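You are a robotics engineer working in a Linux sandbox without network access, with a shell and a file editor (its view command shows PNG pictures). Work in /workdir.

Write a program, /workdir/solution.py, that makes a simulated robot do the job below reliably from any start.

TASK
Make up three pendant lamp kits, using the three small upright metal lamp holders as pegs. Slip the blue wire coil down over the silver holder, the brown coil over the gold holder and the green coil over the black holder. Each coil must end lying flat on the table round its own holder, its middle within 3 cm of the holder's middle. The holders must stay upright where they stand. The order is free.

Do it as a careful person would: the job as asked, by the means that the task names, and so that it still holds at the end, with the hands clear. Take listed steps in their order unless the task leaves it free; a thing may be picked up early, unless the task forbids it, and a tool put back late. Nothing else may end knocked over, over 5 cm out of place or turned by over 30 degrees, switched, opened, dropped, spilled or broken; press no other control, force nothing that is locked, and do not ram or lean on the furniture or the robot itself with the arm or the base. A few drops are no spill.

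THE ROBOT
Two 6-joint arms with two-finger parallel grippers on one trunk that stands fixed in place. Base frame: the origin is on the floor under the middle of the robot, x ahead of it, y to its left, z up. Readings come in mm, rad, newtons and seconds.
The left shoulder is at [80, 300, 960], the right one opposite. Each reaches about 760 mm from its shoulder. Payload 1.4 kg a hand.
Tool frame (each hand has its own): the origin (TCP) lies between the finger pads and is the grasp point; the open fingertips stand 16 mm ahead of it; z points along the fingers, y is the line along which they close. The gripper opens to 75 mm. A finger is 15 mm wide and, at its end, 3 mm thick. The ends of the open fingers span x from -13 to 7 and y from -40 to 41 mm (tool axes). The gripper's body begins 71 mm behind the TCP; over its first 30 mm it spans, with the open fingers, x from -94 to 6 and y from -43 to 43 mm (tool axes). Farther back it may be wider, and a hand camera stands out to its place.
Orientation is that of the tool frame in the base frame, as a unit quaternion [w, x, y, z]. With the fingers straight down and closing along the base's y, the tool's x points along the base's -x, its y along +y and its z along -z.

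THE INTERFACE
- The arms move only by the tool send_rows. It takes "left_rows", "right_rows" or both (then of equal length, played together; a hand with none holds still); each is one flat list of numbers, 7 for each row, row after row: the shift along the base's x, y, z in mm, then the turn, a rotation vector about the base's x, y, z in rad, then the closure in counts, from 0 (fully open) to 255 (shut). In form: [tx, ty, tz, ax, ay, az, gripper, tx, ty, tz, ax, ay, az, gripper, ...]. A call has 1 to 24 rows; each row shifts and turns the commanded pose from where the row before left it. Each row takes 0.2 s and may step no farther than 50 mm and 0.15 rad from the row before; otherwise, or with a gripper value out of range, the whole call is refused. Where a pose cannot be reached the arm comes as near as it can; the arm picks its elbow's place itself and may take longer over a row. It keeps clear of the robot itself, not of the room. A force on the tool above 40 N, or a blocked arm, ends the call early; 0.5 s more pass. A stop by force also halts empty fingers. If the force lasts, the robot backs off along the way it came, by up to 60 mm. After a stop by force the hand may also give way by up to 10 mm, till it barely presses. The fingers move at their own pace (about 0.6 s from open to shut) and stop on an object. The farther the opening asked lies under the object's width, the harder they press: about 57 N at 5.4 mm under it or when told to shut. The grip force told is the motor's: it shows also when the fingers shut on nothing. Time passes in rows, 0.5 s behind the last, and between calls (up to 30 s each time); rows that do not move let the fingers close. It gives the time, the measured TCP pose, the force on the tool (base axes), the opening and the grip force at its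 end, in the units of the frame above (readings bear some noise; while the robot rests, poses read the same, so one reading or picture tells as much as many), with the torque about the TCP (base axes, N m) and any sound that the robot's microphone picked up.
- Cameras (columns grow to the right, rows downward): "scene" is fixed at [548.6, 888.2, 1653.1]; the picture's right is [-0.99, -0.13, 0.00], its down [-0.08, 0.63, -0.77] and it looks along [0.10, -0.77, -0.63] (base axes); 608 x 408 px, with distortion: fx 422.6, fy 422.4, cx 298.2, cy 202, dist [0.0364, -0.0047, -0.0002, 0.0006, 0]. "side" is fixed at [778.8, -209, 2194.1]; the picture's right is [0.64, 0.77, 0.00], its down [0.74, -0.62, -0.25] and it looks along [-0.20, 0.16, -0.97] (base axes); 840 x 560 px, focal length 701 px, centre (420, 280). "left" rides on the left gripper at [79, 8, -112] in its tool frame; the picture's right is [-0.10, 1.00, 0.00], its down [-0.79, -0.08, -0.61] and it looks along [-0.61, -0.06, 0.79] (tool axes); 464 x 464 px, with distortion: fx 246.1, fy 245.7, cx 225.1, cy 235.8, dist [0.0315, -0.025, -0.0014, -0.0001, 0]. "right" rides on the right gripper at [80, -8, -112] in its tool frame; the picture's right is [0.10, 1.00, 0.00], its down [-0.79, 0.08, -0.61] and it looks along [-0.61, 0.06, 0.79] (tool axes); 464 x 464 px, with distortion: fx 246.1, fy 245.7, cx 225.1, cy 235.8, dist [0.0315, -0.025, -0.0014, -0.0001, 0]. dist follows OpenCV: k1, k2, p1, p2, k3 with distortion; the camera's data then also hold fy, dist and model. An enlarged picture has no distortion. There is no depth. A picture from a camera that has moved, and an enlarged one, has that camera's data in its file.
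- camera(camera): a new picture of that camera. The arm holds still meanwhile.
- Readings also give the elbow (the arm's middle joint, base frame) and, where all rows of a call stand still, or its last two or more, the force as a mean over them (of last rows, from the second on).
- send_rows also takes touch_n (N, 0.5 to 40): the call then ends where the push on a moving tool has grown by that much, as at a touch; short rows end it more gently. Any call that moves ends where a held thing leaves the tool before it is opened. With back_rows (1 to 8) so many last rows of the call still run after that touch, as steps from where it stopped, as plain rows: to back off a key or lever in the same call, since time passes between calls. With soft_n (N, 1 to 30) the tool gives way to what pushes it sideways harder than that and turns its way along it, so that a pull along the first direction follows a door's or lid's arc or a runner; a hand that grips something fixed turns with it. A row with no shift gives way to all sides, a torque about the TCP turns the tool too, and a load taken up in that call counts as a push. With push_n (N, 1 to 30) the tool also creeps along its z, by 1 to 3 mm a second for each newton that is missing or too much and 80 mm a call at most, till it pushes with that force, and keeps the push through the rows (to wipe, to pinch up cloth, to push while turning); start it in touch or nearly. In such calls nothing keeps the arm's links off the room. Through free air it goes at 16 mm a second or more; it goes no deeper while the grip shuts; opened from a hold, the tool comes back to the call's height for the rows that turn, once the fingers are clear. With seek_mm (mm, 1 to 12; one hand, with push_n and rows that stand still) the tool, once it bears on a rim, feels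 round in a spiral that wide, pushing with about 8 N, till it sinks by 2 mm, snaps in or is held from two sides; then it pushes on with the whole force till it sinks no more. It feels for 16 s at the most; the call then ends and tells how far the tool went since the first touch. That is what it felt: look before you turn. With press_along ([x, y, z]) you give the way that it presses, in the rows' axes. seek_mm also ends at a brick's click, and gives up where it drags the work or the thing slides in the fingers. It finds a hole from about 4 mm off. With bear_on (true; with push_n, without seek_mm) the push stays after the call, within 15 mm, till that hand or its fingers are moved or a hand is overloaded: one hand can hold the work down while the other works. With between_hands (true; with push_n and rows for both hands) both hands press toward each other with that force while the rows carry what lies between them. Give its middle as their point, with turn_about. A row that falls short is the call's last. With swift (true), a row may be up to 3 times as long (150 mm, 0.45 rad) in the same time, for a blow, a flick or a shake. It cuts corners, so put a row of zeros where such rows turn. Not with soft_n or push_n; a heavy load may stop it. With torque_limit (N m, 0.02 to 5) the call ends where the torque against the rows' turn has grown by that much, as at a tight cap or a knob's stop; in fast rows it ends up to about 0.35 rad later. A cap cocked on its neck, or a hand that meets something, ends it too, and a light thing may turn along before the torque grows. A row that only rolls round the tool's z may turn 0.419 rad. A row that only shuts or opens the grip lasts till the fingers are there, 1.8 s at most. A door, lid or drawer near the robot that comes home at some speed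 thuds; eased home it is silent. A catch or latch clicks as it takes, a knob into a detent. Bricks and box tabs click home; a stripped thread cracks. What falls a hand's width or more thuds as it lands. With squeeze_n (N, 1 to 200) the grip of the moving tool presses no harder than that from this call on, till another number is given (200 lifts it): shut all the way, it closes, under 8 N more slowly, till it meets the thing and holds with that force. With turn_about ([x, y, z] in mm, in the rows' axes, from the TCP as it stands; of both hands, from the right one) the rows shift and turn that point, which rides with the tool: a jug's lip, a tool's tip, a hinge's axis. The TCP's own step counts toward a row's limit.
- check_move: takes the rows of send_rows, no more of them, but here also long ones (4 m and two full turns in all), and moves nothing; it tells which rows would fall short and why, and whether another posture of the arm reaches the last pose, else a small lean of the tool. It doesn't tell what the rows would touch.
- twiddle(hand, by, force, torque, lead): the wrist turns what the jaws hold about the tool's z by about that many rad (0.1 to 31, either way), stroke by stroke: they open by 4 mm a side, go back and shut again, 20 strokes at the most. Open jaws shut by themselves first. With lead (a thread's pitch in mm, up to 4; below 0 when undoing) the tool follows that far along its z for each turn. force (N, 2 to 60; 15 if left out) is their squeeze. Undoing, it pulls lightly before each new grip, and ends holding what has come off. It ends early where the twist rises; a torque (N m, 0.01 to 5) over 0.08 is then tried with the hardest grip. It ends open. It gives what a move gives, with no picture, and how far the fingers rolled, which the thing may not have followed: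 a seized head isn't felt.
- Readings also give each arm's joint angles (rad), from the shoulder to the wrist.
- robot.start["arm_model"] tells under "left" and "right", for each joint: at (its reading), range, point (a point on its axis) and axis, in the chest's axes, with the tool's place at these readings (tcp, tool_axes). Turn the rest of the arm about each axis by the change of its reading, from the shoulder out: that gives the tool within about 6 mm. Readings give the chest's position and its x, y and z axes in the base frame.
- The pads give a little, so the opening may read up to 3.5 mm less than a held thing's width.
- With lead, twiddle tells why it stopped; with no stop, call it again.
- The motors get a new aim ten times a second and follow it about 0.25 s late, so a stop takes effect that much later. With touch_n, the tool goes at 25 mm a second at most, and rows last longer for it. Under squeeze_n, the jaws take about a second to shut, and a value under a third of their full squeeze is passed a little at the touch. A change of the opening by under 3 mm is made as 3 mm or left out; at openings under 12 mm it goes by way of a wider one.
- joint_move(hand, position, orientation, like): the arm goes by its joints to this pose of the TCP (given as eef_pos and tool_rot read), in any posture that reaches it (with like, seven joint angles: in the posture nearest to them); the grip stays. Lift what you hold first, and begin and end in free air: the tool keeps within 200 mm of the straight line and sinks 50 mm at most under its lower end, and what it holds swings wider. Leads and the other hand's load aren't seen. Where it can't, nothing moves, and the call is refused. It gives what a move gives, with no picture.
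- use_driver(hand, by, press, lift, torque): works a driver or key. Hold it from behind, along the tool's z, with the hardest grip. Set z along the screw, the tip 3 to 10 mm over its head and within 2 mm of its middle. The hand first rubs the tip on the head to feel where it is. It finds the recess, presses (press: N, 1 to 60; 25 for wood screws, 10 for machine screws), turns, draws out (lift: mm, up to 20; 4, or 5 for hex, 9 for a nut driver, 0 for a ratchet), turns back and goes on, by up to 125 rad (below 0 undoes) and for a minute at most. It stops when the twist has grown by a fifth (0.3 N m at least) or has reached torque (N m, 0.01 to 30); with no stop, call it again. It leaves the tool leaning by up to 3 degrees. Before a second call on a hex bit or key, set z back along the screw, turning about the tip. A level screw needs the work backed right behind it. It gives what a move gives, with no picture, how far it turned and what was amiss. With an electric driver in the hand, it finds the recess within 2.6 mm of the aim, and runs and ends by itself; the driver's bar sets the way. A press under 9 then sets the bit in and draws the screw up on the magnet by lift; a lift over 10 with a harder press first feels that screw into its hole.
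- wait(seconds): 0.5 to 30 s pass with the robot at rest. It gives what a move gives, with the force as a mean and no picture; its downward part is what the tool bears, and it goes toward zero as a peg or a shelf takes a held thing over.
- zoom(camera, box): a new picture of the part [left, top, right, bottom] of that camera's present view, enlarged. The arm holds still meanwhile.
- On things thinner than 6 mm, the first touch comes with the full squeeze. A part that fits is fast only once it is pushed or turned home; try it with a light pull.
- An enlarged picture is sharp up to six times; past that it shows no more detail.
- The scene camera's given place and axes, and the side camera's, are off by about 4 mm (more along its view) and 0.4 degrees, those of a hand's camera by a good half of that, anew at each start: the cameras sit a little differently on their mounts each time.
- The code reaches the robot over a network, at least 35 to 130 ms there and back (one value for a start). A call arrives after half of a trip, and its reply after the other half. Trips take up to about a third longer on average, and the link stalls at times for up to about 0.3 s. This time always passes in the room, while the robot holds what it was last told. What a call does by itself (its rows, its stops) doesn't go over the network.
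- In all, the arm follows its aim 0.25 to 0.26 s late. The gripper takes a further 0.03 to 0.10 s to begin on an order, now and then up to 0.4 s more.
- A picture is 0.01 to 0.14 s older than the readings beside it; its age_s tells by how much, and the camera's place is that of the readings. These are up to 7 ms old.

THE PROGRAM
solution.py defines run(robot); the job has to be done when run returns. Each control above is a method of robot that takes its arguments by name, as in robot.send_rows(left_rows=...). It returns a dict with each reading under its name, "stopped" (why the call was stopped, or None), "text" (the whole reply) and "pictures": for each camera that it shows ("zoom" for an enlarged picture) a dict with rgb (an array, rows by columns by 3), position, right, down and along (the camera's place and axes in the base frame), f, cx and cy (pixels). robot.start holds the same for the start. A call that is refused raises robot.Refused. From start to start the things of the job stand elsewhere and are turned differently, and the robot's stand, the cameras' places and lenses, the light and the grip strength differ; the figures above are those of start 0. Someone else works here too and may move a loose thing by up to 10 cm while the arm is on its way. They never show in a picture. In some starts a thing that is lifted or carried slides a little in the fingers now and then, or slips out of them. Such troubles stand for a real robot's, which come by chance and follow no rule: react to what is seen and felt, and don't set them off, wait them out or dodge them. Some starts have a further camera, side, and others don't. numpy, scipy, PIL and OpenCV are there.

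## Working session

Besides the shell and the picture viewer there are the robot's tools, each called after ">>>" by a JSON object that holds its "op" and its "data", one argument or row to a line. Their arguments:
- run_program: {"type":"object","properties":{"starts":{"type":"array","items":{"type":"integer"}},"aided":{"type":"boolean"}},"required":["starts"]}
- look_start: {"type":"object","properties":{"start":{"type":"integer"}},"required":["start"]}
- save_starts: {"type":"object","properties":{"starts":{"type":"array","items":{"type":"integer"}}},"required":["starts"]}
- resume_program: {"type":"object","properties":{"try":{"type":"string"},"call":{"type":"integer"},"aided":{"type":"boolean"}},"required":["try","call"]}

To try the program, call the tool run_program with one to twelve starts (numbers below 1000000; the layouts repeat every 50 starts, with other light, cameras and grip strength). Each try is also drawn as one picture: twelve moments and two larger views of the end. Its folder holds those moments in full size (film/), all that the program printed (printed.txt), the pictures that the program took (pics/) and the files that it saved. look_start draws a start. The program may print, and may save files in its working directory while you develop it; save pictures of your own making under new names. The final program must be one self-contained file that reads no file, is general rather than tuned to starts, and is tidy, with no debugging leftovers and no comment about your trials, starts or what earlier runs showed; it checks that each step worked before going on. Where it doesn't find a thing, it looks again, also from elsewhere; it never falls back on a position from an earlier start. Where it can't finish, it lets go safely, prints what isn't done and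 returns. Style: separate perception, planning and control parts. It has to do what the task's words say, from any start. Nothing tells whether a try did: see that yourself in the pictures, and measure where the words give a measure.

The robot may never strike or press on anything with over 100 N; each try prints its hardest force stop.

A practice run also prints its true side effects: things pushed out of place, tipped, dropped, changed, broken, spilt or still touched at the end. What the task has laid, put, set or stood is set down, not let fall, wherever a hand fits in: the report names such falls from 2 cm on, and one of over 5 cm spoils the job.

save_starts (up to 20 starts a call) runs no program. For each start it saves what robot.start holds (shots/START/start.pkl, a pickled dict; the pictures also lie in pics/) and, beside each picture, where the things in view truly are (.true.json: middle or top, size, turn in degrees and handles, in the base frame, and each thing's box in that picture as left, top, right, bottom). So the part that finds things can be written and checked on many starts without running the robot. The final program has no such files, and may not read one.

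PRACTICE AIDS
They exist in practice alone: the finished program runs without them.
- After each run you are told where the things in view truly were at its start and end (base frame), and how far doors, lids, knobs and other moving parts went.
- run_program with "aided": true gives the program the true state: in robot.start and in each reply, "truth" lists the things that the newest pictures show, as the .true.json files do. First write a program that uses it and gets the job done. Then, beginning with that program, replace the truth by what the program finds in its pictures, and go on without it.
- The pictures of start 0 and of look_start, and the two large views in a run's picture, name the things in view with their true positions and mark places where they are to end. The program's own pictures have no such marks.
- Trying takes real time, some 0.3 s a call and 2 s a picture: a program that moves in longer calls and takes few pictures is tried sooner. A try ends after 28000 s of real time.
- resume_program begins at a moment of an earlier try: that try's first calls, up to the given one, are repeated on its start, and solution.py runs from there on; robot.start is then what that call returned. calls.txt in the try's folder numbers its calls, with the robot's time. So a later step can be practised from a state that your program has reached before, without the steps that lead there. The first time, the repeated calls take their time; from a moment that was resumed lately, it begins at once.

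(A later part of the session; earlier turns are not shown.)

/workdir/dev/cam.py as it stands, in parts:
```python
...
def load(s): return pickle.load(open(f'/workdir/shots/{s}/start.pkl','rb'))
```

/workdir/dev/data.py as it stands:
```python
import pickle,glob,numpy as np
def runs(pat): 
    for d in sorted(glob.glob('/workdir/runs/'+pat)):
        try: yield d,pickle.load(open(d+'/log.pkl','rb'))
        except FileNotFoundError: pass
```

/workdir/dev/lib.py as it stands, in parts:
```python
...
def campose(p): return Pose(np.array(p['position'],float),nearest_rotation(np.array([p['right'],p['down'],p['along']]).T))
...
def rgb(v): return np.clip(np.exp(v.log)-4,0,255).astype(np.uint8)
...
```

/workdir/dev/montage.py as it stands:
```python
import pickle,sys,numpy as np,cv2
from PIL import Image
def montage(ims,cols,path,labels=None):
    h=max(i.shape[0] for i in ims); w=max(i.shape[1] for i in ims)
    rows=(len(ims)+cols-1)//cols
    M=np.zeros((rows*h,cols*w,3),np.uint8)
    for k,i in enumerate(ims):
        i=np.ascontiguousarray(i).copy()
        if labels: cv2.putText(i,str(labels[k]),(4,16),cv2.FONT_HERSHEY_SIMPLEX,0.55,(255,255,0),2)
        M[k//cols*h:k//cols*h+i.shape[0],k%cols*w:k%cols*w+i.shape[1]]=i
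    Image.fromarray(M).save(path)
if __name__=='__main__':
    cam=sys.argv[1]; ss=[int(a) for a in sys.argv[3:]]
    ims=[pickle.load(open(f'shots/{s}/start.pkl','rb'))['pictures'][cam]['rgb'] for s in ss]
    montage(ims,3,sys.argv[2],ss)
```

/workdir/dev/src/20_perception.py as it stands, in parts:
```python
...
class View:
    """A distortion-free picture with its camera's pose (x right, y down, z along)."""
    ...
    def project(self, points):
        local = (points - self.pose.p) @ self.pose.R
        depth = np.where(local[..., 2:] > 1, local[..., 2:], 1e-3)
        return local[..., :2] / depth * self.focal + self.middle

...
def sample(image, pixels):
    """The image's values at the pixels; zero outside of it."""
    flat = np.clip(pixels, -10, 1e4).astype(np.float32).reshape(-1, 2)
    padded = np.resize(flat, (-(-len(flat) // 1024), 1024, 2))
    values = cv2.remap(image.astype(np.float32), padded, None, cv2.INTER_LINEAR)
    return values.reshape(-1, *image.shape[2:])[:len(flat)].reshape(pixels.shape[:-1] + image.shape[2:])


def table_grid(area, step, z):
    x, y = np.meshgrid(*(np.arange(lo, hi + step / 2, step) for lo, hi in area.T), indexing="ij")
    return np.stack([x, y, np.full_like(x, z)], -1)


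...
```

View /workdir/dev/v.png

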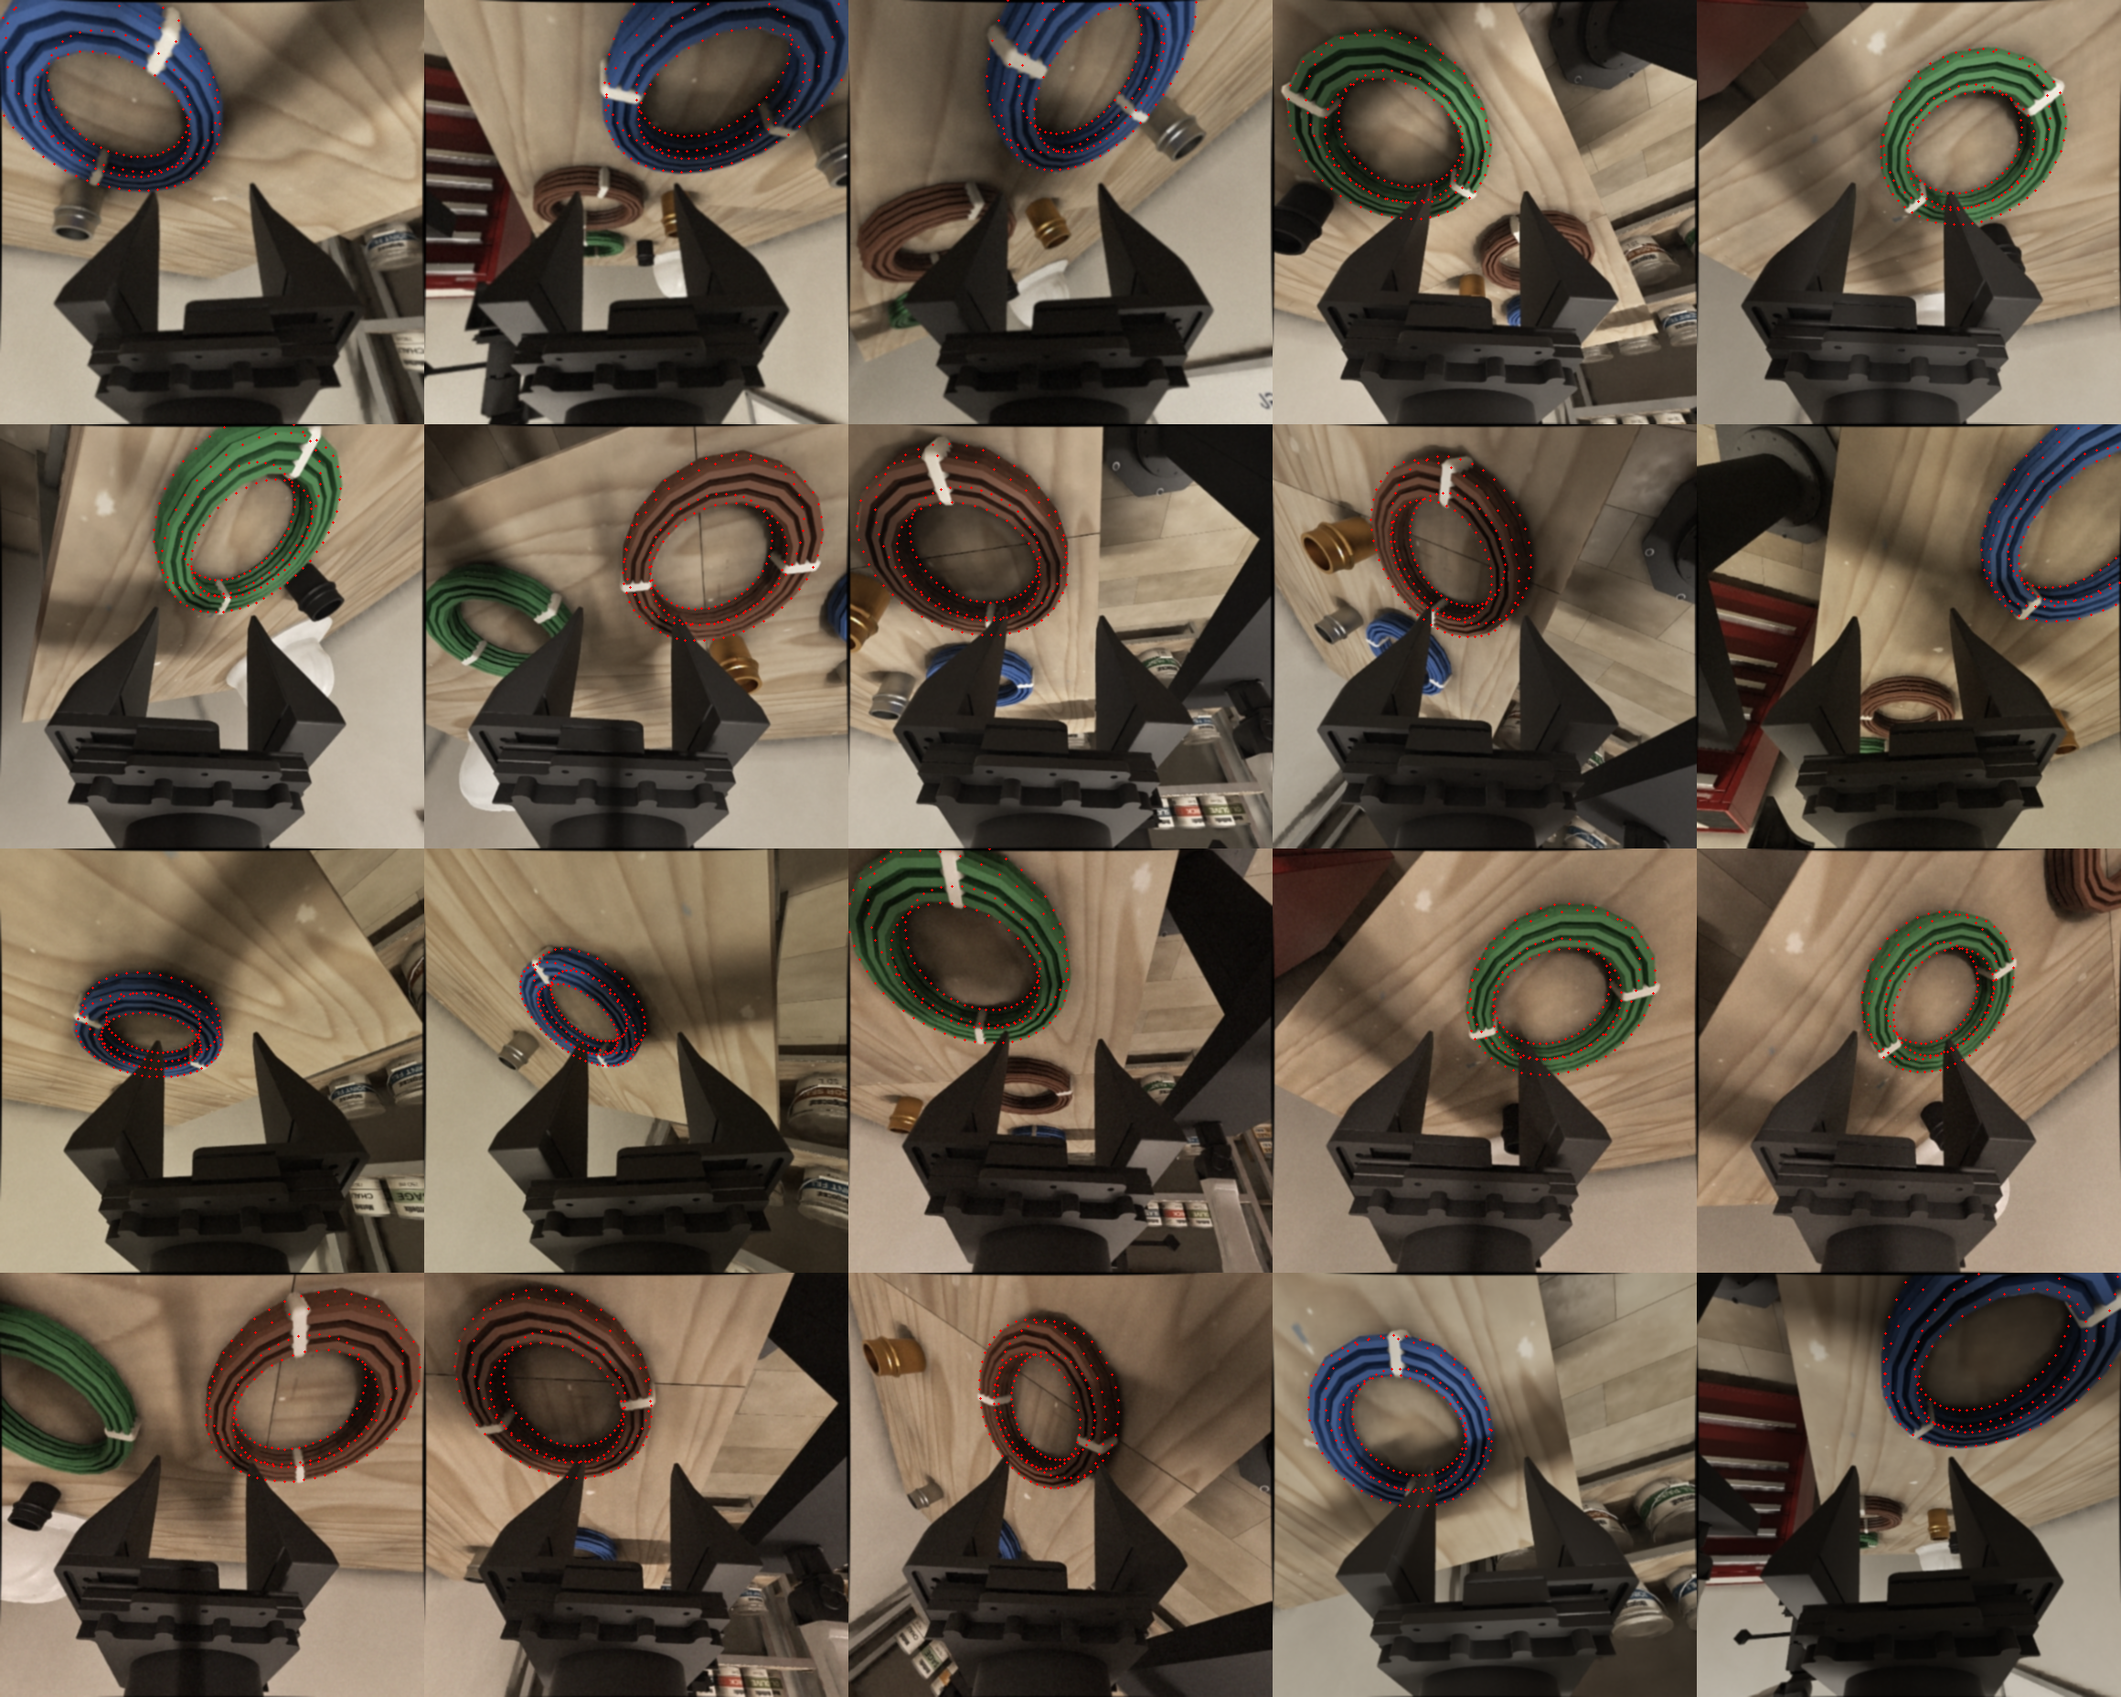

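```bash
cd /workdir/dev; cat truth.py | head -20; cat > t5.py <<'E'
from lib import *
import glob,json
tops=[]
for s in range(20):
    st=pickle.load(open(f'../shots/{s}/start.pkl','rb'))
    T={}
    for f in glob.glob(f'../shots/{s}/pics/*.true.json')+glob.glob(f'../shots/{s}/*.true.json'):
        j=json.load(open(f)); j=j if isinstance(j,list) else j.get('things',j)
        for o in j: T[(o['name'],tuple(o.get('centre',o.get('top'))))]=o
    co=sorted([np.array(k[1]) for k in T if k[0]=='wire coil'],key=lambda c:-c[1]); ho=sorted([np.array(k[1]) for k in T if k[0]=='lamp holder'],key=lambda c:-c[1])
    dm=lambda A,B:min([np.linalg.norm((a-b)[:2]) for a in A for b in B if a is not b] or [0])
    print(s,'scene',np.round(st['pictures']['scene']['position']),'side',np.round(st['pictures']['side']['position']),len(ho),'hh%.0f hc%.0f cc%.0f'%(dm(ho,ho),dm(ho,co),dm(co,co)),st['left_eef_pos'],st['right_eef_pos'])
    n=max(('scene','side'),key=lambda n:-st['pictures'][n]['along'][2]); p=st['pictures'][n]; v=View(p,campose(p))
    g=table_grid(np.array([[0,-800],[1050,700.]]),3.2,880)[::-1,::-1]
    im=sample(rgb(v),v.project(g)).astype(np.uint8).copy()
    for y in(300,-300): cv2.circle(im,(int((700-y)/3.2),int((1050-60)/3.2)),5,(255,0,0),-1)
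    tops.append(im)
montage(tops,4,'v.png',range(20))
E
python3 t5.py
```

```text
import json,glob,numpy as np
def truth(s):
    out={}
    for f in glob.glob(f'/workdir/shots/{s}/pics/*.true.json'):
        for o in json.load(open(f))['things']:
            c=tuple(o.get('centre',o.get('top')))
            out[(o['name'],c)]=o
    co=sorted([k[1] for k in out if k[0]=='wire coil'],key=lambda c:-c[1])
    ho=sorted([k[1] for k in out if k[0]=='lamp holder'],key=lambda c:-c[1])
    other=[out[k] for k in out if k[0] not in('wire coil','lamp holder')]
    return co,ho,other
if __name__=='__main__':
    for s in range(20):
        co,ho,ot=truth(s)
        d=[round(min(np.hypot(h[0]-60,h[1]-300),np.hypot(h[0]-60,h[1]+300))) for h in ho]
        print(s,[c[:2] for c in co],[c[:2] for c in ho],d,[(o['name'],o.get('top',o.get('centre'))) for o in ot])
0 scene [ 549.  888. 1653.] side [ 779. -209. 2194.] 3 hh192 hc127 cc210 [306.2, 299.9, 885.6] [307.4, -297.5, 884.6]
1 scene [ 506. -827. 1944.] side [ 445.  991. 1383.] 2 hh589 hc120 cc220 [303.9, 302.6, 885.3] [307.1, -301.6, 884.6]
2 scene [ 395. -820. 1894.] side [ 824.  992. 1464.] 2 hh707 hc193 cc224 [306.2, 299.1, 885.5] [306.9, -300.3, 884.7]
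3 scene [ 754. 1081. 1986.] side [-181. -903. 1389.] 2 hh352 hc160 cc227 [305.4, 300.7, 885.3] [306.2, -299.9, 884.0]
4 scene [ 836.  586. 1995.] side [ 699. 1087. 1255.] 2 hh523 hc137 cc244 [306.3, 301.4, 884.5] [308.4, -302.3, 884.4]
5 scene [  38. -826. 1741.] side [ 583. 1081. 1285.] 3 hh202 hc141 cc212 [306.4, 298.9, 889.0] [306.0, -300.3, 884.3]
6 scene [-144. -850. 2100.] side [ 790. 1054. 1270.] 1 hh0 hc233 cc261 [306.8, 301.1, 885.1] [306.3, -300.1, 884.4]
7 scene [ 746.  760. 1854.] side [ 474. 1085. 1227.] 0 hh0 hc0 cc242 [254.9, 480.9, 885.3] [306.1, -301.9, 884.4]
8 scene [ 664. -854. 1869.] side [ 299.  987. 1409.] 2 hh488 hc176 cc228 [306.3, 300.1, 885.8] [307.5, -300.6, 885.0]
9 scene [ 438. -768. 1952.] side [ 614. 1021. 1461.] 2 hh250 hc159 cc216 [305.7, 303.0, 1032.9] [238.0, -461.6, 1034.5]
10 scene [ -99.  594. 1776.] side [ 426. 1033. 1456.] 1 hh0 hc183 cc240 [261.7, 468.1, 885.7] [299.0, -245.7, 885.1]
11 scene [ 105.  889. 2144.] side [ 730. 1042. 1430.] 2 hh516 hc146 cc273 [306.2, 301.4, 885.3] [306.6, -301.7, 884.5]
12 scene [ 684. -885. 1909.] side [ 462. 1034. 1274.] 2 hh493 hc147 cc281 [305.7, 298.4, 884.8] [305.9, -297.8, 884.4]
13 scene [ -57. -636. 1937.] side [-378. -806. 1369.] 2 hh474 hc174 cc311 [306.0, 299.9, 885.0] [306.5, -298.1, 884.6]
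14 scene [ 439. 1434. 2236.] side [ 800. 1056. 1256.] 1 hh0 hc261 cc228 [307.0, 300.1, 884.9] [306.4, -299.9, 884.3]
15 scene [ 829. -722. 1956.] side [ 788. 1032. 1387.] 2 hh441 hc203 cc257 [302.8, 299.3, 889.9] [304.2, -300.3, 884.2]
16 scene [ 796.  619. 1962.] side [ 682. 1030. 1425.] 2 hh649 hc161 cc192 [307.2, 300.4, 885.0] [306.4, -299.9, 884.1]
17 scene [ 156. -687. 1962.] side [ 488.  977. 1480.] 3 hh340 hc173 cc212 [303.0, 299.8, 886.0] [306.6, -302.6, 884.6]
18 scene [ 586. -793. 1986.] side [ 483. 1004. 1389.] 2 hh519 hc175 cc256 [305.8, 302.2, 884.7] [306.5, -297.5, 884.4]
19 scene [ 537. -792. 1997.] side [ 762. 1014. 1352.] 2 hh645 hc169 cc217 [308.3, 302.1, 884.6] [304.7, -299.9, 883.7]
```

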